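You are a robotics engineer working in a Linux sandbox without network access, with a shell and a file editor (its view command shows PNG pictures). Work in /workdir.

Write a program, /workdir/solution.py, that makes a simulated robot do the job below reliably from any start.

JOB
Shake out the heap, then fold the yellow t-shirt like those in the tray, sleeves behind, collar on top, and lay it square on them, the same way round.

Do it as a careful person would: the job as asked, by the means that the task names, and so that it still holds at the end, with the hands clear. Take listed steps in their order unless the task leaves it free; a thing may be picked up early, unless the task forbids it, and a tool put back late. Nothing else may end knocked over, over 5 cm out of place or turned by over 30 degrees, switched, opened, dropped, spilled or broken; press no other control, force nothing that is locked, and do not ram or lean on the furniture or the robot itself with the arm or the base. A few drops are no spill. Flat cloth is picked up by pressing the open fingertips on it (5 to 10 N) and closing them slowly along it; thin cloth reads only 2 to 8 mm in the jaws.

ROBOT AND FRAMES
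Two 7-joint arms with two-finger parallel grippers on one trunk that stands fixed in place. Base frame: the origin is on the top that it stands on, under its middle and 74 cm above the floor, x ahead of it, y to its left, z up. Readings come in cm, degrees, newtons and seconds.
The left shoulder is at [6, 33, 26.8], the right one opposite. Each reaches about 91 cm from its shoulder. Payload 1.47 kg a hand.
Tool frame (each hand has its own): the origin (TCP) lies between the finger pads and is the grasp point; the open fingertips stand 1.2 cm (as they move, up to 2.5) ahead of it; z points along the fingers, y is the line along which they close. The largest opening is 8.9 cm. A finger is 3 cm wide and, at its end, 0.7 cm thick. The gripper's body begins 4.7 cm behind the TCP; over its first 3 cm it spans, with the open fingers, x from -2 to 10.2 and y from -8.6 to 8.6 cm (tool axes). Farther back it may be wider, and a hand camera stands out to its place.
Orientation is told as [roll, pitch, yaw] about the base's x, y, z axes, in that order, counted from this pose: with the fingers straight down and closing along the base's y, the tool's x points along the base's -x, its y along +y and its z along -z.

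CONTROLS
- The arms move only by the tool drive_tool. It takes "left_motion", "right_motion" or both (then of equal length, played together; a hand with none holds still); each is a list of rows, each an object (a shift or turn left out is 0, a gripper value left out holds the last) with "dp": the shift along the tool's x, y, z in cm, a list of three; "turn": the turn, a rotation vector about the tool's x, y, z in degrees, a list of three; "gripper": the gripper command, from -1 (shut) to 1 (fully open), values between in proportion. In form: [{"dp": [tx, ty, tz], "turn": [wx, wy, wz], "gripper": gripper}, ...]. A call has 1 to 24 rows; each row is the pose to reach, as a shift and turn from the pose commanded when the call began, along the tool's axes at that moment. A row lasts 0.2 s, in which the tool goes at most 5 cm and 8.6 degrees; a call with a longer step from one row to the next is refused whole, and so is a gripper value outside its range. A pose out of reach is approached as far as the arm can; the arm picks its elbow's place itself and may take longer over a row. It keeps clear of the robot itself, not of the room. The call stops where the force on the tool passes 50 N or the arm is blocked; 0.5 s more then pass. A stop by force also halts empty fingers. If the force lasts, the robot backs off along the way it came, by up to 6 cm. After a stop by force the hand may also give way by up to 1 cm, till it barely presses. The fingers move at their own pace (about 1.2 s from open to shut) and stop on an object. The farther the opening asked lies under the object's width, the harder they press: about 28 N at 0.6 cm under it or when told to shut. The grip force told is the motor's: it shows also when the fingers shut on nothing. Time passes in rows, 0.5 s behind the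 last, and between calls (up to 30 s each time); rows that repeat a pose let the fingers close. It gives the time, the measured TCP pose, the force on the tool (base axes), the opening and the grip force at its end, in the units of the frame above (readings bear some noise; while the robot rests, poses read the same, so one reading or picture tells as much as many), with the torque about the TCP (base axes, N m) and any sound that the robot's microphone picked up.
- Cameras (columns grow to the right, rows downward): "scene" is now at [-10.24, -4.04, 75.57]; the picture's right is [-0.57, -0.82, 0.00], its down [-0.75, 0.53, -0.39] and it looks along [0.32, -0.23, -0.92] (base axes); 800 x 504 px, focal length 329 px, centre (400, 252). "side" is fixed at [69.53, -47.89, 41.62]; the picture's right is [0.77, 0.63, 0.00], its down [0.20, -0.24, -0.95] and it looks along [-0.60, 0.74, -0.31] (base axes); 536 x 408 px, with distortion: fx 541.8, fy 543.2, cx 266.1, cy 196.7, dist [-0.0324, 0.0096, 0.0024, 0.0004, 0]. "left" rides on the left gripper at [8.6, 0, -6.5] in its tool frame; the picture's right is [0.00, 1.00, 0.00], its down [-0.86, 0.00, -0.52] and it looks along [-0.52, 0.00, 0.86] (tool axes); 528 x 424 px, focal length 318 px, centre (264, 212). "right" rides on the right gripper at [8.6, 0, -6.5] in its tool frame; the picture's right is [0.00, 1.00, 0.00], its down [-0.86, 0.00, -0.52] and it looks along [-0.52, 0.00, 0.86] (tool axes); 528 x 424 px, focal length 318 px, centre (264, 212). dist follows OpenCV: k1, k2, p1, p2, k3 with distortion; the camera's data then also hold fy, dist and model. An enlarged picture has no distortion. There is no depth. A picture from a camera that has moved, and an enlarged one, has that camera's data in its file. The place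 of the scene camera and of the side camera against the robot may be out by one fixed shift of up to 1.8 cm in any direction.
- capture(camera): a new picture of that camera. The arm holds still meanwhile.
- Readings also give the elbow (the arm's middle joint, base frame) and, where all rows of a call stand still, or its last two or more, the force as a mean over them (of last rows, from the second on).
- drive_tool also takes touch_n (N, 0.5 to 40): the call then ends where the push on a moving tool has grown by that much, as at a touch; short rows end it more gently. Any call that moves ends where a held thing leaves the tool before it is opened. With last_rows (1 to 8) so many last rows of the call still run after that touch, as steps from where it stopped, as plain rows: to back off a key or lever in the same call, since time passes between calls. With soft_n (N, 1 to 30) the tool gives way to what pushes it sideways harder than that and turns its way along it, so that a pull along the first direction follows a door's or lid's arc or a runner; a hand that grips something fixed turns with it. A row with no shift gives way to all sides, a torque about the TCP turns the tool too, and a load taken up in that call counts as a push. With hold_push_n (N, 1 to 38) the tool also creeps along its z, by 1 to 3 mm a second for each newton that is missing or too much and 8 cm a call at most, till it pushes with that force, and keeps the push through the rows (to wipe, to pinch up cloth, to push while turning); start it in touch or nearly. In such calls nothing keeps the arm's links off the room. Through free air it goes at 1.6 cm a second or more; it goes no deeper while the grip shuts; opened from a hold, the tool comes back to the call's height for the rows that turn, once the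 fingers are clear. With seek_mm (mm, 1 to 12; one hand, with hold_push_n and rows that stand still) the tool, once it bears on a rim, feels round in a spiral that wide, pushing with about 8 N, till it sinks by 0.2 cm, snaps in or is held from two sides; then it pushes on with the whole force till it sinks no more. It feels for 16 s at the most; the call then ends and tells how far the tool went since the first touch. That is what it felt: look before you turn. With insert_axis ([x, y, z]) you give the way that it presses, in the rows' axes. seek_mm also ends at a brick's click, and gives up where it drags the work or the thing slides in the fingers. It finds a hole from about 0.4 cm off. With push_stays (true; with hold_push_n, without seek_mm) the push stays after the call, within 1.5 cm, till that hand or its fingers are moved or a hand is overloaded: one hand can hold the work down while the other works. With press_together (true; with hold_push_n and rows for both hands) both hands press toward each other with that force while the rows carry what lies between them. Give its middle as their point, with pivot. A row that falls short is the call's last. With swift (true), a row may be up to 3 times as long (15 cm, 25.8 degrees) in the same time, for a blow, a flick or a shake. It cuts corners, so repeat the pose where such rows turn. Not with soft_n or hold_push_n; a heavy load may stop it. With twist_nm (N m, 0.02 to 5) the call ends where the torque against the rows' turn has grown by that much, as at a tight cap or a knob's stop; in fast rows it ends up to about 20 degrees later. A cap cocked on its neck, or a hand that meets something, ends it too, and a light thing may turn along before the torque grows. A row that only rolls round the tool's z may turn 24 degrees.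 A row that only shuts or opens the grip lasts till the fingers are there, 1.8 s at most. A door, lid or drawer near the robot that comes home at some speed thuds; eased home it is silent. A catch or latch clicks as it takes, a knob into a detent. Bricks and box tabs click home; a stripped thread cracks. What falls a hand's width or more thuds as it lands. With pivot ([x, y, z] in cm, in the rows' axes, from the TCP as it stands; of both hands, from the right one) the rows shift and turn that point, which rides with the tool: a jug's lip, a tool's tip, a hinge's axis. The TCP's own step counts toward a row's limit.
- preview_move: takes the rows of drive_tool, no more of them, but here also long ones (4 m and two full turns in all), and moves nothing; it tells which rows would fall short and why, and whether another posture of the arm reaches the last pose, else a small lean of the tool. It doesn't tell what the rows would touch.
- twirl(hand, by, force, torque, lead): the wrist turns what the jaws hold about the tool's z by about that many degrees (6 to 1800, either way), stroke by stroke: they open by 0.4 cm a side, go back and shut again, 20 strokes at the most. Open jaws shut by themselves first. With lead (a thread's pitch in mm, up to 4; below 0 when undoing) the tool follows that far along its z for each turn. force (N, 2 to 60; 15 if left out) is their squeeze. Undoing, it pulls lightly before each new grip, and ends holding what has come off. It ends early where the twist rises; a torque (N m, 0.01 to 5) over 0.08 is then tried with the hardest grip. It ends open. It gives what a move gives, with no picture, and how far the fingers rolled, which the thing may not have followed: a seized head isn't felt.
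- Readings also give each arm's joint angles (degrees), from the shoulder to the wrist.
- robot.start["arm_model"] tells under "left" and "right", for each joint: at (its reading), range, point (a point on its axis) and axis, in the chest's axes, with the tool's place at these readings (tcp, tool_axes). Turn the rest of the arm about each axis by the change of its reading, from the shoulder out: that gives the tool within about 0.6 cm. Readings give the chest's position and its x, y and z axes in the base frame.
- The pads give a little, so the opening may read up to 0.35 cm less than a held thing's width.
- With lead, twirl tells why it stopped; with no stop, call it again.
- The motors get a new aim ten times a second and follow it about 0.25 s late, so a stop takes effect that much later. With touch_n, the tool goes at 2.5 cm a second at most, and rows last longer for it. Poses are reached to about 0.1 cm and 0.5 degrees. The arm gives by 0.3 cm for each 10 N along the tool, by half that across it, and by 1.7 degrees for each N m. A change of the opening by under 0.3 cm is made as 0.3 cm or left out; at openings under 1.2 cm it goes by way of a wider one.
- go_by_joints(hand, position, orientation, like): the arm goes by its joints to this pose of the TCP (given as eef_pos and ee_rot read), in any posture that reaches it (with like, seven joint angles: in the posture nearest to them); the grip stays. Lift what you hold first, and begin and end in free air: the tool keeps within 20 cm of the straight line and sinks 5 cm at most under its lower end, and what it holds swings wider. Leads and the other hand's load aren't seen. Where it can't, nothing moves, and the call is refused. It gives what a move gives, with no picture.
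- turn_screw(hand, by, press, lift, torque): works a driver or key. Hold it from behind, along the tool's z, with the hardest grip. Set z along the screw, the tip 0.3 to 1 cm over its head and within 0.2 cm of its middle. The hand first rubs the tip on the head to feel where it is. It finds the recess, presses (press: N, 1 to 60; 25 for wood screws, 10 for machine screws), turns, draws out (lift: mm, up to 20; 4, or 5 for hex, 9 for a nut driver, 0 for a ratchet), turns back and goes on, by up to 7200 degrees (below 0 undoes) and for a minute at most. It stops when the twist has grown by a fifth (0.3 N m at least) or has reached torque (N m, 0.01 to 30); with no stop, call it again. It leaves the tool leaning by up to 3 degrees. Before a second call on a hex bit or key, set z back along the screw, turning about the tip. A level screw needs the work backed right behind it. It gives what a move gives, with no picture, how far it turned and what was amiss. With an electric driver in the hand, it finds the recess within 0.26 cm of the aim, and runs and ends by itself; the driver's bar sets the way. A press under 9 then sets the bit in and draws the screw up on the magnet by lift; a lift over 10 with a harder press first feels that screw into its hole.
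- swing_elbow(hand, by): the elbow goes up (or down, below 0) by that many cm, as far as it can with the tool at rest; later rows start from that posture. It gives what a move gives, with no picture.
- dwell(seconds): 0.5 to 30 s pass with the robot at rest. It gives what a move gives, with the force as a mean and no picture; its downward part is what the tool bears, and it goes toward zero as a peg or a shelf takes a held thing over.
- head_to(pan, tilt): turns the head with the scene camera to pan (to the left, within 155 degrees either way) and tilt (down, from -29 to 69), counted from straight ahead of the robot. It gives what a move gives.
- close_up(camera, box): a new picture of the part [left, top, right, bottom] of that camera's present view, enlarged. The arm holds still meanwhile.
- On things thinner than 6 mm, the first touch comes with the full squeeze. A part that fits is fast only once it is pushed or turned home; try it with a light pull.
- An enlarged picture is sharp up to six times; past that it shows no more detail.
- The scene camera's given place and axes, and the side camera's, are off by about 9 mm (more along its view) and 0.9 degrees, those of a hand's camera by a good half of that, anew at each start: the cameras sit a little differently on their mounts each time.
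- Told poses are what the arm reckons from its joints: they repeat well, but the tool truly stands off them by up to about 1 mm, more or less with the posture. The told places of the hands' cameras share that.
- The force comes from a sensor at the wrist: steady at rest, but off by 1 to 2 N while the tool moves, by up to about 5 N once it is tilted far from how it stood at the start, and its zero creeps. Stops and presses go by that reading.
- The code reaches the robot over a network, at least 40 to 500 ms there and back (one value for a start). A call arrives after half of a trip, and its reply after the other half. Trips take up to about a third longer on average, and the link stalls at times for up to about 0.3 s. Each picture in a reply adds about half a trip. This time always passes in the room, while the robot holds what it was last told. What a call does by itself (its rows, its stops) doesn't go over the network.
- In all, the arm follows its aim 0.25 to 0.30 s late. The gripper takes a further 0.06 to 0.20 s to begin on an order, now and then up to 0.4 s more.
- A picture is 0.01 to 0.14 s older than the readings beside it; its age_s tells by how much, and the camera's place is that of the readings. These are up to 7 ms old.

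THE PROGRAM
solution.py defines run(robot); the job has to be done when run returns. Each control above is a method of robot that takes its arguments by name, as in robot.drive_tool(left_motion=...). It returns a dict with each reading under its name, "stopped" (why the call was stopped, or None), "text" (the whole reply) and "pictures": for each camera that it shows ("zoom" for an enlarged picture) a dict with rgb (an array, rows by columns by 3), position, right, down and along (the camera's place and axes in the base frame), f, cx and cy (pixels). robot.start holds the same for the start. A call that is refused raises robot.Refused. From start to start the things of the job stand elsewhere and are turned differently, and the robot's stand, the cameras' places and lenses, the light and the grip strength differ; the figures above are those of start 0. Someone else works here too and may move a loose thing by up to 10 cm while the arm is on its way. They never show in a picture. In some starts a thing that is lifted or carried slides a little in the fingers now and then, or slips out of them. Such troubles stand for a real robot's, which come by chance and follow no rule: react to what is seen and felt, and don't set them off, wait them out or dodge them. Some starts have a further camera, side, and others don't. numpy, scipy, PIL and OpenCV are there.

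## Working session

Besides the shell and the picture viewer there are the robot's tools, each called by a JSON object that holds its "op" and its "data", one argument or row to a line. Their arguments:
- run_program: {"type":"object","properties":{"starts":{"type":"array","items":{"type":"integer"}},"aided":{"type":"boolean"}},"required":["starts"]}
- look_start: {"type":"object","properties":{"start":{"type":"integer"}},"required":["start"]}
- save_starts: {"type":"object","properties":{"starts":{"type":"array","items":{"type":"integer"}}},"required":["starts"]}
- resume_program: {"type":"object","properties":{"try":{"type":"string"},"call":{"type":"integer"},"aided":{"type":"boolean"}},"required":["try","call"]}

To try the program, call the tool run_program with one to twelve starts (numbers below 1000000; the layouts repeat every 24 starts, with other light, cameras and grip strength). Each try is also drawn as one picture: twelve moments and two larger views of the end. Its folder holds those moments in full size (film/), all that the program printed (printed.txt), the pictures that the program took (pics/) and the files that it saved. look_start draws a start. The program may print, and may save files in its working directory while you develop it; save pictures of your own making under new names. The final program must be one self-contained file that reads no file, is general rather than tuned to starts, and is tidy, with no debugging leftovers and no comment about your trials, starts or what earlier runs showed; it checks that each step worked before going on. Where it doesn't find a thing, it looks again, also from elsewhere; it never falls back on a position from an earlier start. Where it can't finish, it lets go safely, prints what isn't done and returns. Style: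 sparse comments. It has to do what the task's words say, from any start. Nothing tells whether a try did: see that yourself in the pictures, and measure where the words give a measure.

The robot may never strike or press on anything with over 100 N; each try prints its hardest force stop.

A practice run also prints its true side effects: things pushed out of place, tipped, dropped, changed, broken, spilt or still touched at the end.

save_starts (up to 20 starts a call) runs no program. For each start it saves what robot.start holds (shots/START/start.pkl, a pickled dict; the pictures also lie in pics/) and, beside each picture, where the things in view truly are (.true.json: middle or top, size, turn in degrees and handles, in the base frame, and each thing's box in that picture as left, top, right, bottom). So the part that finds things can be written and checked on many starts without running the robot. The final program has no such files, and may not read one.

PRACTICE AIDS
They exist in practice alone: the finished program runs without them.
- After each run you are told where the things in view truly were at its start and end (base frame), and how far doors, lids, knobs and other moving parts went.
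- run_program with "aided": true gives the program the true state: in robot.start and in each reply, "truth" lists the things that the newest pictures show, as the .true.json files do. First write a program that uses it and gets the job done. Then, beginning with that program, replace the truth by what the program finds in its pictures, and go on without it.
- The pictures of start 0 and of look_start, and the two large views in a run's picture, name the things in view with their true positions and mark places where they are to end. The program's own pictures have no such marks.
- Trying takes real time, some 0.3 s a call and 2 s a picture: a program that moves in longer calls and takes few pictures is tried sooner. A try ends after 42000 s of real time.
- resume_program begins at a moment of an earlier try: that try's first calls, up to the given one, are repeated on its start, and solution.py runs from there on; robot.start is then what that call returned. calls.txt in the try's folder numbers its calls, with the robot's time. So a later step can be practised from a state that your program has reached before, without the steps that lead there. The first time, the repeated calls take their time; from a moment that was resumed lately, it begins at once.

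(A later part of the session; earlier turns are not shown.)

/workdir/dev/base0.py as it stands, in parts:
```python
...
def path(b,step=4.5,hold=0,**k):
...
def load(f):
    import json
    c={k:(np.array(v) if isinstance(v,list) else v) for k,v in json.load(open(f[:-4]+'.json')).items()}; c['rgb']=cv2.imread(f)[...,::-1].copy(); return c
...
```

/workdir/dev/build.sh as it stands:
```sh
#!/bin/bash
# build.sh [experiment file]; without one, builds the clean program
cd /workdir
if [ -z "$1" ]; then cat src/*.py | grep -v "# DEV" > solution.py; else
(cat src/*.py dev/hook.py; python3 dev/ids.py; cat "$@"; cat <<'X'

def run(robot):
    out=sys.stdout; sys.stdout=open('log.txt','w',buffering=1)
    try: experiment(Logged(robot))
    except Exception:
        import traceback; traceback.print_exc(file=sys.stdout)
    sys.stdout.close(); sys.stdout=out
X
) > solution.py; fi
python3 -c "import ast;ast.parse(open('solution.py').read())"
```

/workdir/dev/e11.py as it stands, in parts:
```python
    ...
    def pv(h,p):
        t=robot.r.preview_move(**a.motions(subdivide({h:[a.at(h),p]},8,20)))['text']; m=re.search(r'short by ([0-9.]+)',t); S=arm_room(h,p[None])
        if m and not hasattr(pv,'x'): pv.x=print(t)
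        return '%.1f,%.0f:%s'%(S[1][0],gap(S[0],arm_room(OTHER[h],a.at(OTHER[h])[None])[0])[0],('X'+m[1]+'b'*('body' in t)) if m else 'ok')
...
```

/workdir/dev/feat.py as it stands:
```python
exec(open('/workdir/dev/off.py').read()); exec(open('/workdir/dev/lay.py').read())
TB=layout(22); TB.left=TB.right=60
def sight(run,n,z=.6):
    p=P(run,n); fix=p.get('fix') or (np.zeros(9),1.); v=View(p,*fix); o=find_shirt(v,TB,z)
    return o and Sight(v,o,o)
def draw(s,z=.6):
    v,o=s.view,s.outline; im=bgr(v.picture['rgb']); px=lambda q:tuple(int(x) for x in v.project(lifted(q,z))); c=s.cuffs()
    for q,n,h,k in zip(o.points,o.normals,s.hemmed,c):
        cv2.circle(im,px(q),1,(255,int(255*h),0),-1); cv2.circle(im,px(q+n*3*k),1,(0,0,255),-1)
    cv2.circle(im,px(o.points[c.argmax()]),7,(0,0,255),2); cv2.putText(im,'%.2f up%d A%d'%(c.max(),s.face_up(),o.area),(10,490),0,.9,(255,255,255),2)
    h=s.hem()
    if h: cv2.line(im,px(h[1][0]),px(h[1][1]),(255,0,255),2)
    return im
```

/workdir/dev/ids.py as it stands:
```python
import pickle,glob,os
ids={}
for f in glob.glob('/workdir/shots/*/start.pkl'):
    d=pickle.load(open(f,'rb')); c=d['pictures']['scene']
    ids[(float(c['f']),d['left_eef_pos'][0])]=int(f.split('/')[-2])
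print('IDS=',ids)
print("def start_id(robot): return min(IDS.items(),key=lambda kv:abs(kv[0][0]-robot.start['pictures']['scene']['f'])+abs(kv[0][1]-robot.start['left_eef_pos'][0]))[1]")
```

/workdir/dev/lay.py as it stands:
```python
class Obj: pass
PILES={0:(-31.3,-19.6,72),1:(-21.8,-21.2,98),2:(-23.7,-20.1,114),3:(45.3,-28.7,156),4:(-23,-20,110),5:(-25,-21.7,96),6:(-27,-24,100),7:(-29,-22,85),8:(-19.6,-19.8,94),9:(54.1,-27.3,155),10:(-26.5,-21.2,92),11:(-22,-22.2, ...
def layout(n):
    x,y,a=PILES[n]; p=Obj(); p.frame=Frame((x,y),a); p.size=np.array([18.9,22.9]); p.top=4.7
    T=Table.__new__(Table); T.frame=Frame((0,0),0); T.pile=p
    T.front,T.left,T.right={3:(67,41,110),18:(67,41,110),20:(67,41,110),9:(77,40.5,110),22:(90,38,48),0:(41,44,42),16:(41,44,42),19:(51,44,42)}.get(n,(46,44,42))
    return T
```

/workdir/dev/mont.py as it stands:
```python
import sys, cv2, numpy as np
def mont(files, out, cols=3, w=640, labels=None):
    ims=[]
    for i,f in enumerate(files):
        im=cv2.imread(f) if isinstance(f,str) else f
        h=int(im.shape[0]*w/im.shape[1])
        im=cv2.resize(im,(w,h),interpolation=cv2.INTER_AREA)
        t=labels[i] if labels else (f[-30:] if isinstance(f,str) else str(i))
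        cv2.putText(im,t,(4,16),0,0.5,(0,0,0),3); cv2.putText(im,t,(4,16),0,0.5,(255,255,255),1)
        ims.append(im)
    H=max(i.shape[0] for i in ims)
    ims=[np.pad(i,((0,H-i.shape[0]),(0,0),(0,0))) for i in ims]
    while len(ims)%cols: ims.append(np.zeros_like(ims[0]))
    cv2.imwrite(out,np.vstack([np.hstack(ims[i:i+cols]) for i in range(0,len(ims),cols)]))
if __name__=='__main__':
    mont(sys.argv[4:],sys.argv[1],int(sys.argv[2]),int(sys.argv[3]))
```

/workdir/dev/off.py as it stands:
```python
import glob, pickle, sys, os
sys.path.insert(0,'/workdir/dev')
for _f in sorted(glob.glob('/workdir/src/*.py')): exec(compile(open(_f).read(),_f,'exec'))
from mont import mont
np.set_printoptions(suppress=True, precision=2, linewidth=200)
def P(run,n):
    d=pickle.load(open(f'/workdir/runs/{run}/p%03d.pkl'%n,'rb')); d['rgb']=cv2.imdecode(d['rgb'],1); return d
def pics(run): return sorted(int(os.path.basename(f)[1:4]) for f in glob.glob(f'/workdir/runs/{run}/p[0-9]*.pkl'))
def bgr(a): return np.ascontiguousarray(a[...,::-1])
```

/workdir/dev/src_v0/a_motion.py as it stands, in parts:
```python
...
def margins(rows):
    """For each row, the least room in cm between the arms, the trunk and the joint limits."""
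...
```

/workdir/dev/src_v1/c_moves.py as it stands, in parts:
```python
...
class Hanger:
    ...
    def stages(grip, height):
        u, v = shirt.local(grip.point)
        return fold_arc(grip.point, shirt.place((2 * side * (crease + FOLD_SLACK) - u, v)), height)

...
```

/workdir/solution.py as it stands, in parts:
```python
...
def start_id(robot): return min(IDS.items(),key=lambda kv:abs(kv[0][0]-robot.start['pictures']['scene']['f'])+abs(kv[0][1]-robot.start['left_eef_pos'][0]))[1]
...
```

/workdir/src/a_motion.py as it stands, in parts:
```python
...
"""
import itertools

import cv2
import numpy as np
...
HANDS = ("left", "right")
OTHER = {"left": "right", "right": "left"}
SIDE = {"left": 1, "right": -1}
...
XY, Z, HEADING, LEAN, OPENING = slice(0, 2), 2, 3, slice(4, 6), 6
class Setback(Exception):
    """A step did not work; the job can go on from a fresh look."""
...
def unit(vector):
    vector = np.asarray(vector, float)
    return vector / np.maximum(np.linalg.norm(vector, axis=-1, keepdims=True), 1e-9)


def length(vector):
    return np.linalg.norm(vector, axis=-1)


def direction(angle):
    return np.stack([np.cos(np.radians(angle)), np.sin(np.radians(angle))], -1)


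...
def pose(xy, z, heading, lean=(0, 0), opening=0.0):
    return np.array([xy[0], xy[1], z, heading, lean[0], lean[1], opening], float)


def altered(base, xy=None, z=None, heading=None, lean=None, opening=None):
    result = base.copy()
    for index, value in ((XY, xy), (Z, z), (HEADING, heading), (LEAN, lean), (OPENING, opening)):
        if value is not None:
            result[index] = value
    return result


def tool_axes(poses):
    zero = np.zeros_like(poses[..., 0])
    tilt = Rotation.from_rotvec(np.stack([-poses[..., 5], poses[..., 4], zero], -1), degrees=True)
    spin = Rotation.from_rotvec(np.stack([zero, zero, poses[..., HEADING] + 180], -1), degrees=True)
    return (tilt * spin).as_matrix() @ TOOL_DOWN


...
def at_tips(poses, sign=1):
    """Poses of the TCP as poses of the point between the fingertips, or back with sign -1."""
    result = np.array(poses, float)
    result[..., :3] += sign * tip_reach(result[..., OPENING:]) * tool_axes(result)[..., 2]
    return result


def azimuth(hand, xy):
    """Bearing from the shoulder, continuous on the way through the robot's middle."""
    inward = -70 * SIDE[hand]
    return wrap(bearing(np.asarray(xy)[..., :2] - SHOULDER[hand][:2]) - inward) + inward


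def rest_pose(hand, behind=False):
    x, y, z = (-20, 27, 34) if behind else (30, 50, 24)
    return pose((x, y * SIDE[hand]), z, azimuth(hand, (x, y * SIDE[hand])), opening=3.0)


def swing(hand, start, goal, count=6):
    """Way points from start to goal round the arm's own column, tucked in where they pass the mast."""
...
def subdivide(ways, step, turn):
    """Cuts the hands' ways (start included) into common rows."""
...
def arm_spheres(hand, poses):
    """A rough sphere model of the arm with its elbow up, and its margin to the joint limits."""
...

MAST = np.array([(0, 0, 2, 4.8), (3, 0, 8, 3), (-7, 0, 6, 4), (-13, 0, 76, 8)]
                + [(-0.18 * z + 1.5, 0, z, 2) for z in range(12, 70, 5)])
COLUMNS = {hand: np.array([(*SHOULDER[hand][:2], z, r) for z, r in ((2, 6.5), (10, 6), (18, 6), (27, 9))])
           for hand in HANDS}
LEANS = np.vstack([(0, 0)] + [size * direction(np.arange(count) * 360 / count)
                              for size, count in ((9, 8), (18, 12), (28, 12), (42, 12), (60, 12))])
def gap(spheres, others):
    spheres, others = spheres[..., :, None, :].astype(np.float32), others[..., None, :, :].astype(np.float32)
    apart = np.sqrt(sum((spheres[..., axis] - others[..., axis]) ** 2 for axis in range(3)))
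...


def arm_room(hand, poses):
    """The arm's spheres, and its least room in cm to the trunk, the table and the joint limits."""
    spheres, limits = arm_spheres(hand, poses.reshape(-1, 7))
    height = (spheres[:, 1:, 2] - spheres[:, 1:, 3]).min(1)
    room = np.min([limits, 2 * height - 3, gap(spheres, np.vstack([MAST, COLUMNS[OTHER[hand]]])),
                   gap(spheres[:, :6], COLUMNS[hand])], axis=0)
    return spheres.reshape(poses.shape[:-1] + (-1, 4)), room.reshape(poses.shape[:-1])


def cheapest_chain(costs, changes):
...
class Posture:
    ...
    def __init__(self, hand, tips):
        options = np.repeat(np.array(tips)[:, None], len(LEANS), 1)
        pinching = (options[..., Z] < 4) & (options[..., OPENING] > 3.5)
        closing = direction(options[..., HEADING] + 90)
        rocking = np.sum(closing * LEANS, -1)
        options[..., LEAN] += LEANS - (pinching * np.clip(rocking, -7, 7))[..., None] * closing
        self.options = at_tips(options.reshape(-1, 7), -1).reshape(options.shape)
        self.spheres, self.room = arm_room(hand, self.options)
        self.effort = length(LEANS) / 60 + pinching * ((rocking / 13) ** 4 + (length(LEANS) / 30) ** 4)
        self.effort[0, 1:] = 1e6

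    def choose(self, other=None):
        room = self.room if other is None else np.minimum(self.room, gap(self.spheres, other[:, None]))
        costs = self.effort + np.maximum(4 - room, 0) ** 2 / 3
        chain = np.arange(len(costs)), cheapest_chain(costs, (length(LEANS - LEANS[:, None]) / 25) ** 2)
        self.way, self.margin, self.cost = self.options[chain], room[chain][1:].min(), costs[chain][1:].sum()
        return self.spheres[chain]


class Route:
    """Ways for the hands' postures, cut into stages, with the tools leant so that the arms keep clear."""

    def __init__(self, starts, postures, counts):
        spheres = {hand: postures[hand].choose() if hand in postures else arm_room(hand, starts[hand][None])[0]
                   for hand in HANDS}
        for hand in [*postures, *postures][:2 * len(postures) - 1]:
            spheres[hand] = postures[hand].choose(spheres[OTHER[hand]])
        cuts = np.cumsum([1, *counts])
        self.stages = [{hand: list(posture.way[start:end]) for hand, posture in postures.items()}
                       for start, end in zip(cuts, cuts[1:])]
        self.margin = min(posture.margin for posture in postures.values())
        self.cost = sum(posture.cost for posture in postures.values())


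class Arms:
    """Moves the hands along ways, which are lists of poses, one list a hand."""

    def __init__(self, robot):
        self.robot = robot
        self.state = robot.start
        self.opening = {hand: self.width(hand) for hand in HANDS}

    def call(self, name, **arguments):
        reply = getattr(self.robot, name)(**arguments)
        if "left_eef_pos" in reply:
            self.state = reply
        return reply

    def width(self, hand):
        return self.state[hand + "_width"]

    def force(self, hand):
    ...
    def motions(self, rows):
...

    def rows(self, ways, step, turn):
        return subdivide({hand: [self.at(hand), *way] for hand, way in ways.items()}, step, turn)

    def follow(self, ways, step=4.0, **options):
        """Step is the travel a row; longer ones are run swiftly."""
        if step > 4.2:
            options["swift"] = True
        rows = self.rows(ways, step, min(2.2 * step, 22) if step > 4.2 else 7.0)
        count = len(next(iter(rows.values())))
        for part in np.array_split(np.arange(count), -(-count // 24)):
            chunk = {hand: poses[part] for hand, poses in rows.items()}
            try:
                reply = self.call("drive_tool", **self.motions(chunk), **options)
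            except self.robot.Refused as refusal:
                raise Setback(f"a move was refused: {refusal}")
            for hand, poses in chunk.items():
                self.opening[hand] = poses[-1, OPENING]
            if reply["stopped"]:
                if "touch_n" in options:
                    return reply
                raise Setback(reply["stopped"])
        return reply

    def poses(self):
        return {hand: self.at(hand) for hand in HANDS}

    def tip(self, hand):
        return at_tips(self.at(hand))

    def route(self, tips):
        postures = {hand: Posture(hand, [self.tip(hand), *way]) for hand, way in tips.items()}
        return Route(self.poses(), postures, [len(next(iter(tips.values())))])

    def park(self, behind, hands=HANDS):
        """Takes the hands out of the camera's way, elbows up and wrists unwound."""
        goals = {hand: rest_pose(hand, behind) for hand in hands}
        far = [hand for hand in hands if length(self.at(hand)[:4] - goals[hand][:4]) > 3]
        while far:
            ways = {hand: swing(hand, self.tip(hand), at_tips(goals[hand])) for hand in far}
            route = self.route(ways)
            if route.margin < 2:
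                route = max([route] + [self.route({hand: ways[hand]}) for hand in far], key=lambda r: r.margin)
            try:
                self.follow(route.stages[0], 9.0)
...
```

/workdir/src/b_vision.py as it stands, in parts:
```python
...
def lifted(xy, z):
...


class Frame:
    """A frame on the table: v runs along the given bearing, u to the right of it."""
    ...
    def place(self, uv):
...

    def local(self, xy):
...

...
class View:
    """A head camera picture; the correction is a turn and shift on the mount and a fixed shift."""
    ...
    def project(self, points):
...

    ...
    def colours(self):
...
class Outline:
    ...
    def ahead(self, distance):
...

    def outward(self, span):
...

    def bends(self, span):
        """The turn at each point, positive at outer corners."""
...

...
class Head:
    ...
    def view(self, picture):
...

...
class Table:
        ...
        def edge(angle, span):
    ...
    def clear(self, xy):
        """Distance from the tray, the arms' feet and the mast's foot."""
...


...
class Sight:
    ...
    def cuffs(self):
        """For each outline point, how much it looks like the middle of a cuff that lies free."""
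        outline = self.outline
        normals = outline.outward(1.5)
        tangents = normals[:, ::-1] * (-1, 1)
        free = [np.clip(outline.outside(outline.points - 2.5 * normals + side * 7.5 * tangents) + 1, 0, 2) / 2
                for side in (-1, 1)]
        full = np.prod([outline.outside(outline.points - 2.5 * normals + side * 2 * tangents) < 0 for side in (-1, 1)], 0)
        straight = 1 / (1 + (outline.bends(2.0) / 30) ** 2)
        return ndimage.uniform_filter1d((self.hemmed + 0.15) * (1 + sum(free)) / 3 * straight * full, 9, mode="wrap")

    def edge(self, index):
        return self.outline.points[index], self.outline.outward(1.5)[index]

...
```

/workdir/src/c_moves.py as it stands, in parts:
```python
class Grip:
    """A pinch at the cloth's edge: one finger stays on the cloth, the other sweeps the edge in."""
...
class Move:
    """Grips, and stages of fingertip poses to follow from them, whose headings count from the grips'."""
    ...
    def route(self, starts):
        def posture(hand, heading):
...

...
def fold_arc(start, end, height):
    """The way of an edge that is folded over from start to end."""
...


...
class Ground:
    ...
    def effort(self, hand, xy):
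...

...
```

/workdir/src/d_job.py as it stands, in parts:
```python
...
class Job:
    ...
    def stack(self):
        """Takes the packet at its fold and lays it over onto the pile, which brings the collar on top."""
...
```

```bash
cd /workdir && cat > dev/e12.py <<'E'
def experiment(robot):
    import re
    sid=start_id(robot); rng=np.random.default_rng(sid)
    a=Arms(robot); a.park(False); a.park(True); a.call('head_to',pan=155. if sid%4<2 else -155.,tilt=69.)
    h=HANDS[sid%2]; o=OTHER[h]; D=[]
    a.follow(a.route({k:swing(k,a.tip(k),pose(t,t[2],azimuth(k,t))) for k,t in {o:(-15,50*SIDE[o],30),h:(-40,12*SIDE[h],20)}.items()}).stages[0],6)
    t0=time.time()
    while time.time()-t0<330:
        xy=(rng.uniform(-40,-10),-SIDE[h]*rng.uniform(-5,36)); z=rng.choice([1,1,7,15,24,30,40,50])
        lean=LEANS[rng.integers(len(LEANS))]*rng.uniform(.3,1)
        p=at_tips(pose(xy,z,azimuth(h,xy)+rng.uniform(-100,100),lean),-1); m=arm_room(h,p[None])[1][0]
        if not -4<m<6: continue
        c=[altered(p,xy=p[XY]+12*direction(k)) for k in range(0,360,30)]; q=c[arm_room(h,np.array(c))[1].argmax()]
        r=robot.r.preview_move(**a.motions({h:np.array([q,p])})); t=r['text']
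        if len(D)<3: print(r)
        D.append((h,p,m,t))
    pickle.dump(D,open('pv.pkl','wb')); print(len(D))
E
dev/build.sh dev/e12.py
```

```text
(no output)
```

{"op": "run_program", "data": {
  "starts": [4,5,2,7],
  "aided": true
}}

```text
start 4: the program ran to its end; ended at 80 s after 464 calls; force stops 0; side effects: none; picture: runs/026_start4/film.png
truly, at the start (base frame, cm): yellow t-shirt middle [14.1, -15.7, 3.2], its own corners (two of the hem, then the upper outer ends) [[14.5, -23.6, 0.1], [13.6, -16.4, 0.1], [23.9, -10.8, 0.1], [6.4, -21.2, 0.1]], the middle of its top edge [16.3, -7.3, 0.5], 20% lying open
truly, at the end (base frame, cm): yellow t-shirt middle [14.1, -15.7, 3.2], its own corners (two of the hem, then the upper outer ends) [[14.5, -23.6, 0.1], [13.6, -16.4, 0.1], [23.9, -10.8, 0.1], [6.4, -21.2, 0.1]], the middle of its top edge [16.3, -7.3, 0.5], 20% lying open; folded green t-shirt middle [-23.9, -16.8, 3.6], turned 24.0 degrees; folded blue t-shirt middle [-24.1, -17.1, 1.5], turned 22.0 degrees; clothes tray middle [-24.1, -17.2, 1.3], turned -67.0 degrees

start 5: the program ran to its end; ended at 117 s after 215 calls; force stops 0; side effects: none; picture: runs/026_start5/film.png
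truly, at the start (base frame, cm): yellow t-shirt middle [14.1, -15.7, 3.2], its own corners (two of the hem, then the upper outer ends) [[14.5, -23.6, 0.1], [13.6, -16.4, 0.1], [23.9, -10.8, 0.1], [6.4, -21.2, 0.1]], the middle of its top edge [16.3, -7.3, 0.5], 20% lying open
truly, at the end (base frame, cm): yellow t-shirt middle [14.1, -15.7, 3.2], its own corners (two of the hem, then the upper outer ends) [[14.5, -23.6, 0.1], [13.6, -16.4, 0.1], [23.9, -10.8, 0.1], [6.4, -21.2, 0.1]], the middle of its top edge [16.3, -7.3, 0.5], 20% lying open; folded green t-shirt middle [-25.6, -23.4, 3.6], turned 5.0 degrees; folded blue t-shirt middle [-26.2, -23.4, 1.5], turned 3.0 degrees; clothes tray middle [-25.9, -23.7, 1.3], turned -86.0 degrees

start 2: the program ran to its end; ended at 66 s after 534 calls; force stops 0; side effects: none; picture: runs/026_start2/film.png
truly, at the start (base frame, cm): yellow t-shirt middle [14.1, -15.7, 3.2], its own corners (two of the hem, then the upper outer ends) [[14.5, -23.6, 0.1], [13.6, -16.4, 0.1], [23.9, -10.8, 0.1], [6.4, -21.2, 0.1]], the middle of its top edge [16.3, -7.3, 0.5], 20% lying open
truly, at the end (base frame, cm): yellow t-shirt middle [14.1, -15.7, 3.2], its own corners (two of the hem, then the upper outer ends) [[14.5, -23.6, 0.1], [13.6, -16.4, 0.1], [23.9, -10.8, 0.1], [6.4, -21.2, 0.1]], the middle of its top edge [16.3, -7.3, 0.5], 20% lying open; folded green t-shirt middle [-24.1, -21.2, 3.6], turned 25.0 degrees; folded blue t-shirt middle [-24.2, -21.5, 1.5], turned 22.0 degrees; clothes tray middle [-24.3, -21.6, 1.3], turned -66.0 degrees

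start 7: the program ran to its end; ended at 71 s after 521 calls; force stops 0; side effects: none; picture: runs/026_start7/film.png
truly, at the start (base frame, cm): yellow t-shirt middle [14.1, -15.7, 3.2], its own corners (two of the hem, then the upper outer ends) [[14.5, -23.6, 0.1], [13.6, -16.4, 0.1], [23.9, -10.8, 0.1], [6.4, -21.2, 0.1]], the middle of its top edge [16.3, -7.3, 0.5], 20% lying open
truly, at the end (base frame, cm): yellow t-shirt middle [14.1, -15.7, 3.2], its own corners (two of the hem, then the upper outer ends) [[14.5, -23.6, 0.1], [13.6, -16.4, 0.1], [23.9, -10.8, 0.1], [6.4, -21.2, 0.1]], the middle of its top edge [16.3, -7.3, 0.5], 20% lying open; folded green t-shirt middle [-28.1, -21.4, 3.6], turned -5.0 degrees; folded blue t-shirt middle [-28.0, -21.5, 1.5], turned -8.0 degrees; clothes tray middle [-28.5, -21.6, 1.3], turned -97.0 degrees
```

```bash
cd /workdir; tail -4 runs/026_start4/log.txt | cut -c1-500; cat > dev/fitmast.py <<'E'
exec(open('/workdir/dev/off.py').read())
import re,collections
D=[]
for s in(4,5,2,7):
    for h,p,m,t in pickle.load(open(f'runs/026_start{s}/pv.pkl','rb')):
        k='ok' if 'every row' in t else ('other' if 'another posture' in t else 'none')
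        D.append((s,h,p,m,k,'body' in t,'row 1' in t))
print(len(D))
for zs in((0,6),(6,20),(20,35),(35,60)):
    print(zs)
    for lo in range(-4,6,1):
        c=collections.Counter((d[4]+('1' if d[6] else '')) for d in D if lo<=d[3]<lo+1 and zs[0]<=at_tips(d[2])[2]<zs[1]); print('  ',lo,dict(sorted(c.items())))
E
python3 dev/fitmast.py
```

```text
{'stopped': None, 'text': "left hand would fall short: row 1, 2 (row 1: the arm would meet the robot's body; short by 6.1 cm and 10.0 degrees; no clear posture reaches the last pose from here; it does with the tool turned by [-15.0, 0.0, 0.0] degrees about the base axes)", 'left hand would fall short': "row 1, 2 (row 1: the arm would meet the robot's body; short by 6.1 cm and 10.0 degrees; no clear posture reaches the last pose from here; it does with the tool turned by [-15.0, 0.0, 0.0] degrees
{'stopped': None, 'text': "left hand would fall short: row 2 (row 2: the arm would meet the robot's body; short by 6.0 cm and 0.0 degrees; another posture of the arm reaches the last pose)", 'left hand would fall short': "row 2 (row 2: the arm would meet the robot's body; short by 6.0 cm and 0.0 degrees; another posture of the arm reaches the last pose)", 'truth': [{'name': 'yellow t-shirt', 'centre': [14.1, -15.7, 3.2], 'corners': [[18.5, -5.9, 0.2], [4.1, -22.8, 0.4], [9.0, -25.8, 0.4], [25.8,
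{'stopped': None, 'text': "left hand would fall short: row 2 (row 2: the arm would meet the robot's body; short by 6.0 cm and 0.0 degrees; another posture of the arm reaches the last pose)", 'left hand would fall short': "row 2 (row 2: the arm would meet the robot's body; short by 6.0 cm and 0.0 degrees; another posture of the arm reaches the last pose)", 'truth': [{'name': 'yellow t-shirt', 'centre': [14.1, -15.7, 3.2], 'corners': [[18.5, -5.9, 0.2], [4.1, -22.8, 0.4], [9.0, -25.8, 0.4], [25.8,
457
1707
(0, 6)
   -4 {'none': 5, 'none1': 15, 'ok': 8, 'other': 10, 'other1': 32}
   -3 {'none': 14, 'none1': 13, 'ok': 10, 'other': 16, 'other1': 23}
   -2 {'none': 9, 'none1': 4, 'ok': 15, 'other': 14, 'other1': 10}
   -1 {'none': 6, 'none1': 5, 'ok': 20, 'other': 17, 'other1': 7}
   0 {'none': 4, 'none1': 4, 'ok': 23, 'other': 19, 'other1': 5}
   1 {'none': 4, 'none1': 4, 'ok': 20, 'other': 16, 'other1': 8}
   2 {'none': 3, 'ok': 25, 'other': 8}
   3 {'none': 3, 'ok': 19, 'other': 6, 'other1': 3}
   4 {'none': 2, 'ok': 32, 'other': 1}
   5 {'none': 1, 'ok': 22, 'other': 2}
(6, 20)
   -4 {'none': 10, 'none1': 13, 'ok': 3, 'other': 18, 'other1': 24}
   -3 {'none': 11, 'none1': 11, 'ok': 3, 'other': 20, 'other1': 20}
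   -2 {'none': 6, 'none1': 6, 'ok': 11, 'other': 22, 'other1': 17}
   -1 {'none': 13, 'none1': 4, 'ok': 15, 'other': 35, 'other1': 4}
   0 {'none': 4, 'none1': 2, 'ok': 9, 'other': 29, 'other1': 4}
   1 {'none1': 1, 'ok': 22, 'other': 14, 'other1': 2}
   2 {'none': 1, 'none1': 1, 'ok': 28, 'other': 13, 'other1': 1}
   3 {'ok': 18, 'other': 7}
   4 {'ok': 27, 'other': 2, 'other1': 1}
   5 {'ok': 24, 'other': 1}
(20, 35)
   -4 {'none': 23, 'none1': 27, 'other': 4, 'other1': 30}
   -3 {'none': 23, 'none1': 13, 'other': 15, 'other1': 22}
   -2 {'none': 23, 'none1': 9, 'ok': 1, 'other': 27, 'other1': 6}
   -1 {'none': 10, 'none1': 3, 'ok': 4, 'other': 24, 'other1': 2}
   0 {'none': 7, 'none1': 1, 'ok': 5, 'other': 27, 'other1': 3}
   1 {'none': 2, 'none1': 1, 'ok': 19, 'other': 23, 'other1': 5}
   2 {'none': 1, 'ok': 18, 'other': 13, 'other1': 2}
   3 {'ok': 19, 'other': 13}
   4 {'none': 1, 'ok': 14, 'other': 11}
   5 {'ok': 23}
(35, 60)
   -4 {'none': 24, 'none1': 16, 'other': 2, 'other1': 10}
   -3 {'none': 15, 'none1': 15, 'ok': 2, 'other': 2, 'other1': 3}
   -2 {'none': 18, 'none1': 9, 'other': 7, 'other1': 5}
   -1 {'none': 10, 'none1': 3, 'ok': 9, 'other': 9, 'other1': 3}
   0 {'none': 3, 'ok': 11, 'other': 13, 'other1': 10}
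   1 {'none1': 2, 'ok': 7, 'other': 8, 'other1': 2}
   2 {'none1': 2, 'ok': 12, 'other': 8, 'other1': 1}
   3 {'none1': 1, 'ok': 11, 'other': 1}
   4 {'ok': 11, 'other1': 1}
   5 {'ok': 2, 'other1': 1}
```

```bash
cd /workdir && cat >> dev/fitmast.py <<'E'
print(collections.Counter((d[4],d[5]) for d in D))
D=[d for d in D if (d[4]=='ok' or d[5])]
y=np.array([d[4]=='ok' for d in D]); r1=np.array([d[6] for d in D]); L=np.array([d[1]=='left' for d in D])
S=np.zeros((len(D),12,4)); lim=np.zeros(len(D)); AX=np.zeros((len(D),3,3))
for h,k in(('left',L),('right',~L)):
    P_=np.array([d[2] for d in D])[k]; S[k],lim[k]=arm_spheres(h,P_); AX[k]=tool_axes(P_)
pickle.dump((y,r1,L,S,lim,AX,[d[0] for d in D]),open('/tmp/fm.pkl','wb'))
E
python3 dev/fitmast.py | tail -1; cat > /tmp/f2.py <<'E'
exec(open('/workdir/dev/off.py').read())
y,r1,L,S,lim,AX,sid=pickle.load(open('/tmp/fm.pkl','rb')); sid=np.array(sid)
k=(~r1)&(lim>0.5); y,L,S,AX,sid=y[k],L[k],S[k],AX[k],sid[k]
m0=gap(S,MAST); print(len(y),'old err',min(((m0>t)!=y).mean() for t in np.arange(-2,4,.2)))
W,E,TOP=S[:,6,:3],S[:,10,:3],S[:,5,:3]; f=unit(E-W); side=unit(np.cross(W-TOP,AX[:,:,2])); sg=np.where(L,1,-1)[:,None]; nrm=np.cross(side,f)
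def model(p,mir):
    sd=side*(sg if mir else 1)
    sp=[np.c_[W+s*(E-W)+np.interp(s,(0,.5,1),p[0:3])*sd+np.interp(s,(0,.5,1),p[3:6])*nrm,np.full(len(y),5.5+np.interp(s,(0,.5,1),p[6:9]))] for s in np.linspace(0,1,7)]
    H=S[:,:6].copy(); H[:,5,3]+=p[9]; H[:,4,3]+=p[10]; H[:,3,3]+=p[11]; H[:,1:3,3]+=p[12]
    zs=np.arange(12,70,4.); M=np.c_[-0.18*zs+1.5+np.interp(zs,(12,40,70),p[13:16]),0*zs,zs,2+np.interp(zs,(12,40,70),p[16:19])]
    M=np.vstack([MAST[:3],M,MAST[3]+(p[19],0,p[20],p[21])])
    A=np.concatenate([H,np.stack(sp,1)],1); g=length(A[:,:,None,:3]-M[:,:3])-A[:,:,None,3]-M[:,3]
    return -.3*np.log(np.exp(-g/.3).sum((1,2)))
for mir in(0,1):
    loss=lambda p:np.logaddexp(0,-(2*y-1)*model(p,mir)/.5).sum()+(p**2).sum()/4
    p=minimize(loss,np.zeros(22),method='L-BFGS-B',options={'maxiter':40}).x; m=model(p,mir); e=(m>0)!=y
    print(mir,loss(p),e.mean(),p.round(1)); print([e[sid==s].mean().round(2) for s in(4,5,2,7)],np.sort(m[~y])[-12:],np.sort(m[y])[:8])
E
python3 /tmp/f2.py
```

```text
Counter({('other', True): 744, ('ok', False): 522, ('none', True): 405, ('none', False): 36})
1040 old err 0.1971153846153846
0 386.4893054809487 0.11730769230769231 [ 0.  -0.6  0.8 -0.3 -4.2 -2.6  1.5 -3.9  4.  -1.7 -0.4 -0.4 -2.3  0.8 -6.3 -2.7  1.7 -2.1  3.   0.6  0.4 -2. ]
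[np.float64(0.13), np.float64(0.12), np.float64(0.11), np.float64(0.11)] [1.88 1.91 2.03 2.08 2.12 2.18 2.22 2.23 2.28 2.34 2.87 4.11] [-3.46 -2.94 -2.82 -2.81 -2.75 -2.65 -2.54 -2.43]
1 332.0536497142599 0.1125 [-0.9 -0.5 -7.5 -0.6 -4.  -2.5  1.6 -3.2 -1.  -0.9  0.3  0.1 -2.   0.3 -4.  -3.4  0.8 -1.5  1.5  0.8  0.6 -2.6]
[np.float64(0.11), np.float64(0.11), np.float64(0.12), np.float64(0.11)] [1.35 1.45 1.51 1.59 1.61 1.65 1.83 1.85 2.21 2.33 2.46 3.51] [-2.6  -2.17 -1.97 -1.77 -1.74 -1.69 -1.69 -1.61]
```

```bash
cd /workdir && cat > /tmp/f3.py <<'E'
exec(open('/tmp/f2.py').read().split('def model')[0])
K=(12,28,42,56,70)
def model(p):
    sp=[np.c_[W+s*(E-W),np.full(len(y),5.5+np.interp(s,(0,.33,.66,1),p[10:14]))] for s in np.linspace(0,1,5)]
    H=S[:,:6].copy(); H[:,5,3]+=p[14]
    zs=np.arange(12,70,5.); M=np.c_[-0.18*zs+1.5+np.interp(zs,K,p[0:5]),0*zs,zs,2+np.interp(zs,K,p[5:10])]
    M=np.vstack([MAST[:3],M,MAST[3]+(p[15],0,p[16],p[17])])
    A=np.concatenate([H,np.stack(sp,1)],1); g=length(A[:,:,None,:3]-M[:,:3])-A[:,:,None,3]-M[:,3]
    return -.3*np.log(np.exp(-g/.3).sum((1,2)))
for mask in([1]*18,[1]*10+[0]*5+[1]*3):
    mask=np.array(mask); loss=lambda p:np.logaddexp(0,-(2*y-1)*model(p*mask)/.8).sum()+(p**2).sum()/2
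    p=minimize(loss,np.zeros(18),method='L-BFGS-B',options={'maxiter':40}).x*mask; m=model(p); e=(m>0)!=y
    print(loss(p),e.mean(),p.round(1)); print([(lo,y[(m>lo)&(m<lo+1)].mean().round(2).item()) for lo in range(-4,5)])
E
python3 /tmp/f3.py; python3 - <<'E'
import sys; sys.path.insert(0,'dev')
from mont import mont
import glob
mont(['start0/pics/000_side.png']+sorted(glob.glob('runs/024_start12/film/*'))[-3:-1],'view/a.jpg',3,560,['a','b','c'])
E
```

```text
1040 old err 0.1971153846153846
364.9902273421999 0.13365384615384615 [ 0.3 -1.5 -1.2  1.7 -2.3 -0.6  0.3 -1.9  4.2  1.1  2.2  2.  -3.3  5.5 -0.9  0.8  0.5 -1.9]
[(-4, 0.01), (-3, 0.07), (-2, 0.16), (-1, 0.35), (0, 0.58), (1, 0.85), (2, 0.99), (3, 1.0), (4, 1.0)]
511.8292092226453 0.17692307692307693 [ 0.6 -2.  -1.3 -1.7 -3.1 -0.9  1.7  0.3  2.2  2.8  0.   0.   0.   0.   0.   0.5  0.1 -1. ]
[(-4, 0.08), (-3, 0.17), (-2, 0.22), (-1, 0.34), (0, 0.56), (1, 0.67), (2, 0.85), (3, 0.89), (4, 0.94)]
```

View /workdir/view/a.jpg

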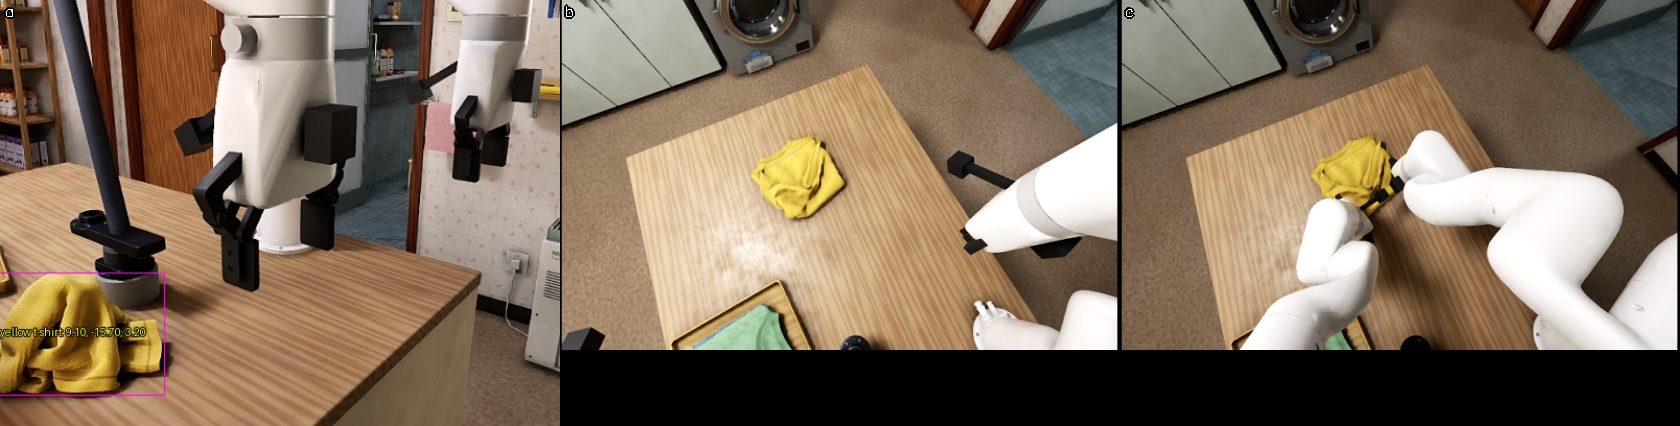

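```bash
cd /workdir && cp -r src dev/src_v2 && python3 - <<'E'
import re
s=open('src/a_motion.py').read()
s=s.replace("import itertools\n","import itertools\nimport re\n")
s=s.replace('''MAST = np.array([(0, 0, 2, 4.8), (3, 0, 8, 3), (-7, 0, 6, 4), (-13, 0, 76, 8)]
                + [(-0.18 * z + 1.5, 0, z, 2) for z in range(12, 70, 5)])
''','''MAST = np.array([(0, 0, 2, 4.8), (3, 0, 8, 3), (-7, 0, 6, 4), (-12.2, 0, 76.5, 6)]
                + [(np.interp(z, (12, 28, 42, 56, 70), (-0.4, -5, -7.3, -6.9, -13.4)), 0, z,
                    np.interp(z, (12, 28, 42, 56, 70), (1.4, 2.3, 0.1, 6.2, 3.1))) for z in range(12, 70, 5)])
MAST_BERTH = np.outer((0, 0, 0, 0, 0, -0.9, 2.2, 2, -0.7, -1, 5.5, 0), (0, 0, 0, 1))
''')
s=s.replace('''    room = np.min([limits, 2 * height - 3, gap(spheres, np.vstack([MAST, COLUMNS[OTHER[hand]]])),
''','''    room = np.min([limits, 2 * height - 3, gap(spheres + MAST_BERTH, MAST), gap(spheres, COLUMNS[OTHER[hand]]),
''')
a=s.index("    def choose(self, other=None):"); b=s.index("class Arms:")
s=s[:a]+'''    def choose(self, other=None):
        room = self.room if other is None else np.minimum(self.room, gap(self.spheres, other[:, None]))
        costs = self.effort + np.maximum(4 + self.doubt - room, 0) ** 2 / 3
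        self.chain = np.arange(len(costs)), cheapest_chain(costs, (length(LEANS - LEANS[:, None]) / 25) ** 2)
        self.way, self.margins, self.cost = self.options[self.chain], room[self.chain], costs[self.chain][1:].sum()
        return self.spheres[self.chain]

    def distrust(self, index):
        """Asks for more room round a pose that the arm turned out not to reach."""
        self.doubt[max(index - 1, 1):index + 2] += 2
        self.effort[index, self.chain[1][index]] += 10


class Route:
    """Ways for the hands' postures, cut into stages, with the tools leant so that the arms keep clear."""

    def __init__(self, starts, postures, counts):
        self.starts, self.postures, self.counts = starts, postures, counts
        spheres = {hand: postures[hand].choose() if hand in postures else arm_room(hand, starts[hand][None])[0]
                   for hand in HANDS}
        for hand in [*postures, *postures][:2 * len(postures) - 1]:
            spheres[hand] = postures[hand].choose(spheres[OTHER[hand]])
        cuts = np.cumsum([1, *counts])
        self.ways = {hand: posture.way for hand, posture in postures.items()}
        self.stages = [{hand: list(way[start:end]) for hand, way in self.ways.items()}
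                       for start, end in zip(cuts, cuts[1:])]
        self.margin = min(posture.margins[1:].min() for posture in postures.values())
        self.cost = sum(posture.cost for posture in postures.values())

    def replanned(self):
        return Route(self.starts, self.postures, self.counts)

    def landmarks(self, count):
        """The indices of the poses that best describe the route."""
        points = np.hstack([way[:, :6] * (1, 1, 1, 0.15, 0.4, 0.4) for way in self.ways.values()])
        kept = list(range(len(points)))
        while len(kept) > count + 1:
            before, at, after = points[kept[:-2]], points[kept[1:-1]], points[kept[2:]]
            del kept[1 + np.argmin(length(at - before) + length(after - at) - 0.9 * length(after - before))]
        return kept[1:]


'''+s[b:]
a=s.index("    def rows(self, ways, step, turn):"); b=s.index("    def poses(self):")
s=s[:a]+'''    def follow(self, ways, step=4.0, **options):
        """Step is the travel a row; longer ones are run swiftly. A row that falls short is skipped."""
        if step > 4.2:
            options["swift"] = True
        skips = 0
        while any(len(way) for way in ways.values()):
            rows = subdivide({hand: [self.at(hand), *way] for hand, way in ways.items()},
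                             step, min(2.2 * step, 22) if step > 4.2 else 7.0)
            total = len(next(iter(rows.values())))
            count = -(-total // -(-total // 24))
            try:
                reply = self.call("drive_tool", **self.motions({hand: rows[hand][:count] for hand in rows}), **options)
            except self.robot.Refused as refusal:
                raise Setback(f"a move was refused: {refusal}")
            short = re.search(r"out of reach[^:]*: row (\\d+)", reply["text"])
            if short and int(short[1]) < count:
                count, skips = int(short[1]), skips + 1
            self.opening.update({hand: poses[count - 1, OPENING] for hand, poses in rows.items()})
            if reply["stopped"] and "touch_n" in options:
                return
            if reply["stopped"] or skips > 6:
                raise Setback(reply["stopped"] or "the way is out of reach")
            ways = {hand: poses[count:] for hand, poses in rows.items()}
        if any(length(self.at(hand)[XY] - poses[-1, XY]) > 2 for hand, poses in rows.items()):
            raise Setback("a hand did not arrive")

    def vetted(self, route, tries=6):
        """The route, replanned till the robot's own preview finds it in reach, or None."""
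        for _ in range(tries):
            route = route.replanned()
            marks = route.landmarks(24)
            try:
                reply = self.call("preview_move", **self.motions({hand: way[marks] for hand, way in route.ways.items()}))
            except self.robot.Refused:
                return route if route.margin > 0 else None
            short = re.findall(r"(left|right) hand would fall short: row (\\d+)", reply["text"])
            if not short:
                return route
            for hand, row in short:
                print("short", hand, marks[int(row) - 1], route.ways[hand][marks[int(row) - 1]], route.postures[hand].margins[marks[int(row) - 1]])  # DEV
                route.postures[hand].distrust(marks[int(row) - 1])
        return None

'''+s[b:]
s=s.replace("        self.effort[0, 1:] = 1e6\n","        self.effort[0, 1:] = 1e6\n        self.doubt = np.zeros((len(tips), 1))\n")
open('src/a_motion.py','w').write(s)
E
cat > /tmp/p2.py <<'E'
exec(open('/workdir/dev/off.py').read())
# feasibility of the two-hand side fold in the rear, by shirt frame
R={h:rest_pose(h,True) for h in HANDS}
def side(F,s,near,v=3):
    g={near:Grip(F.place((s*15.9,v)),s*F.u),OTHER[near]:Grip(F.place((s*21,29)),s*F.u)}
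    arcs={h:fold_arc(x.point,F.place(F.local(x.point)*(-1,1)+(s*20,0)),2) for h,x in g.items()}
    r=Move(g,arcs).route(R); return '%4.1f/%3d/(%3d,%3d)'%(r.margin,r.cost,*r.stages[1][near][-1][LEAN])
for ang in(170,180,190,200):
  for y in(8,11,14,17):
    print(ang,y,*[side(Frame((x,y),ang),1,'right') for x in(-20,-23,-26)],'|',*[side(Frame((-23,y+8),ang),-1,h) for h in HANDS])
E
time python3 /tmp/p2.py
```

```text
170 8 -1.6/ 49/(-13,  1) -1.8/ 45/( -4,  4) -1.6/ 43/( -7, -4) |  2.8/  5/(  8, -5)  3.1/  2/(  6, -5)
170 11 -1.8/ 58/( 10, -4) -1.8/ 55/( -7, -4) -1.9/ 52/(  1, -7) |  2.8/  5/(  8, -5)  2.5/  4/(  6, -5)
170 14 -1.7/ 69/( 27,  0) -2.6/ 75/(  1, -7) -2.8/ 69/( 10, -4) |  1.4/ 10/(  8, -5)  3.0/  4/(  6, -5)
170 17 -2.9/ 97/( 26, -3) -3.2/ 98/( 38,-10) -4.1/107/( 15,-13) |  1.2/ 15/(  8, -5)  2.8/  7/(  6, -5)
180 8 -1.0/ 46/(-24, -3) -0.7/ 42/(-24, -3) -0.2/ 36/( -9, -4) |  3.6/  1/(  0, -4)  2.3/  6/(  6, -4)
180 11 -1.5/ 55/( -9, -4) -1.6/ 56/(-24, -3) -1.1/ 52/(  0, -7) |  3.8/  1/(  0, -4)  2.9/  4/(  9, -4)
180 14 -2.3/ 77/(  0, -7) -3.4/ 79/(-15,  1) -3.1/ 83/( -9, -4) |  3.6/  2/(  0, -4)  2.3/  8/(  6, -4)
180 17 -3.7/105/( 24, -3) -4.3/114/( -9, -4) -3.6/ 99/( -9, -4) |  2.1/  4/(  0, -4)  1.5/ 16/(  6, -4)
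190 8 -0.6/ 46/(-10, -4)  0.0/ 43/(-10, -4) -0.8/ 45/(-10, -4) |  3.4/  0/(  0, -3)  2.2/  6/( 18,  0)
190 11 -1.3/ 60/(-26, -3) -1.5/ 68/(-10, -4) -1.3/ 64/(-10, -4) |  4.3/  0/(  0, -3)  1.7/ 13/(  9, -2)
190 14 -3.1/ 83/(-17,  1) -2.8/ 94/(-10, -4) -1.9/ 79/(-10, -4) |  4.1/  1/(  0, -3)  1.2/ 18/(  5, -3)
190 17 -4.1/121/(-10, -4) -3.3/113/(-10, -4) -2.2/ 93/(-15,-13) |  3.8/  1/(  0, -3) -0.1/ 32/(  0, -6)
200 8 -0.3/ 52/( -3, -7) -1.2/ 58/(  5, -5) -1.6/ 59/( 11,  1) |  2.8/  2/( -6, -6)  0.6/ 24/(  9,  0)
200 11 -0.8/ 66/( -3, -7) -1.5/ 59/(  5, -5) -1.9/ 71/(  5, -5) |  4.1/  0/( -6, -6)  0.2/ 24/(  5, -3)
200 14 -1.6/ 82/(-17,-13) -1.8/ 86/( -3, -7) -2.5/ 99/(  5, -5) |  4.2/  0/(  1, -3) -0.0/ 37/(  5, -3)
200 17 -2.0/101/(-17,-13) -1.3/ 86/(-17,-13) -3.2/101/( -3, -7) |  3.2/  0/(  1, -3) -0.4/ 46/(-10,-12)
real	0m3.867s
user	0m3.395s
sys	0m0.551s
```

```bash
cd /workdir && cat > /tmp/h.py <<'E'
exec(open('/workdir/dev/feat.py').read())
ims=[];lab=[]
for r in ['024_start3','024_start22','024_start1','008_start18','008_start20','008_start3','009_start9','007_start9']:
    for n in pics(r):
        p=P(r,n)
        if p['f']>450 and View(p,*(p.get('fix') or (np.zeros(9),1.))).colours()['yellow'].mean()>.17:
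            s=sight(r,n)
            if s and s.outline.area<520 and s.view.project(lifted(s.outline.points,.6)).min()>4: ims.append(draw(s)); lab.append(f'{r} {n}'); break
mont(ims[:6],'view/a.jpg',3,620,lab[:6]); print(lab)
E
python3 /tmp/h.py
```

```text
['024_start3 20', '024_start22 20', '024_start1 27', '008_start18 10', '008_start20 11', '008_start3 11']
```

View /workdir/view/a.jpg

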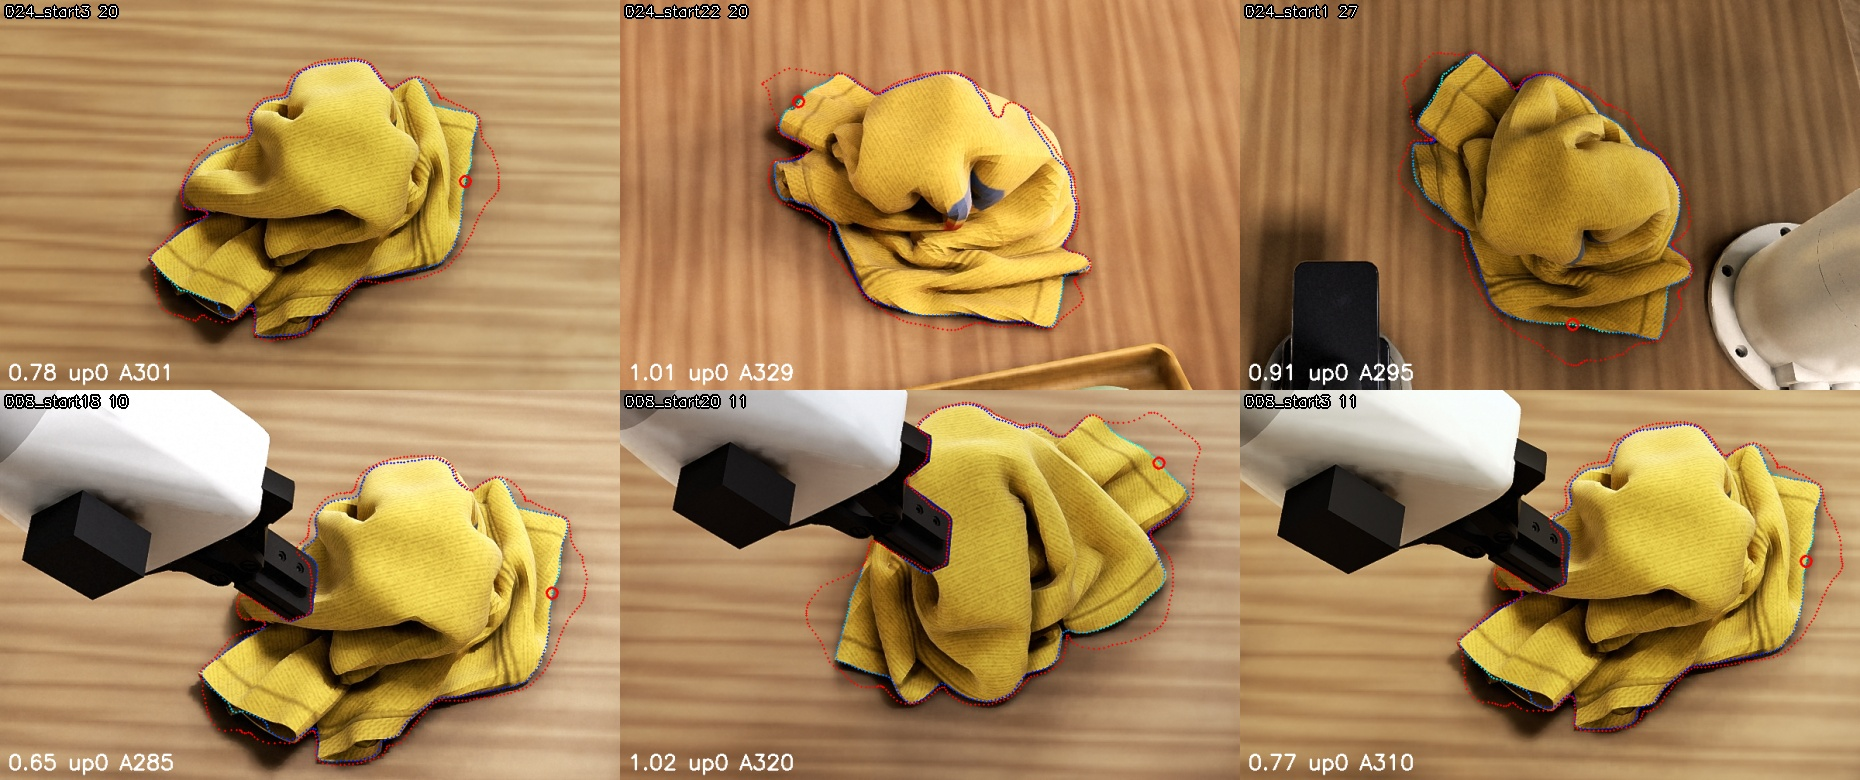

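```bash
cd /workdir && python3 - <<'E'
s=open('src/b_vision.py').read()
a=s.index("        normals = outline.outward(1.5)\n        tangents"); b=s.index("    def edge(self, index):")
s=s[:a]+'''        normals = outline.outward(1.5)

        def recedes(start, end):
            return np.clip(np.sum(unit(outline.ahead(start) - outline.ahead(end)) * normals, -1), 0, 0.85) / 0.85

        free = np.max([(0.4 + recedes(span, span + 2.5)) * (0.4 + recedes(-span, -span - 2.5)) for span in (4, 5.5)], 0)
        straight = 1 / (1 + (outline.bends(2.0) / 45) ** 2)
        return ndimage.uniform_filter1d((self.hemmed + 0.2) * free / 2 * straight, 9, mode="wrap")

'''+s[b:]
open('src/b_vision.py','w').write(s)
E
cat > /tmp/h.py <<'E'
exec(open('/workdir/dev/feat.py').read())
L=[('024_start3',20),('024_start22',20),('024_start1',27),('008_start18',10),('008_start20',11),('024_start7',48),('024_start12',51),('024_start19',50)]
for r in('024_start0','024_start1','024_start3'):
    for l in open(f'runs/{r}/log.txt'):
        if l[0]=='#': n=int(l.split()[0][1:])
        if l.startswith(('cuff left' if r[-1]!='3' else 'cuff right','hem ')): L.append((r,n))
mont([draw(sight(*x)) for x in L],'view/a.jpg',4,480,[f'{r} {n}' for r,n in L])
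E
python3 /tmp/h.py
```

```text
(no output)
```

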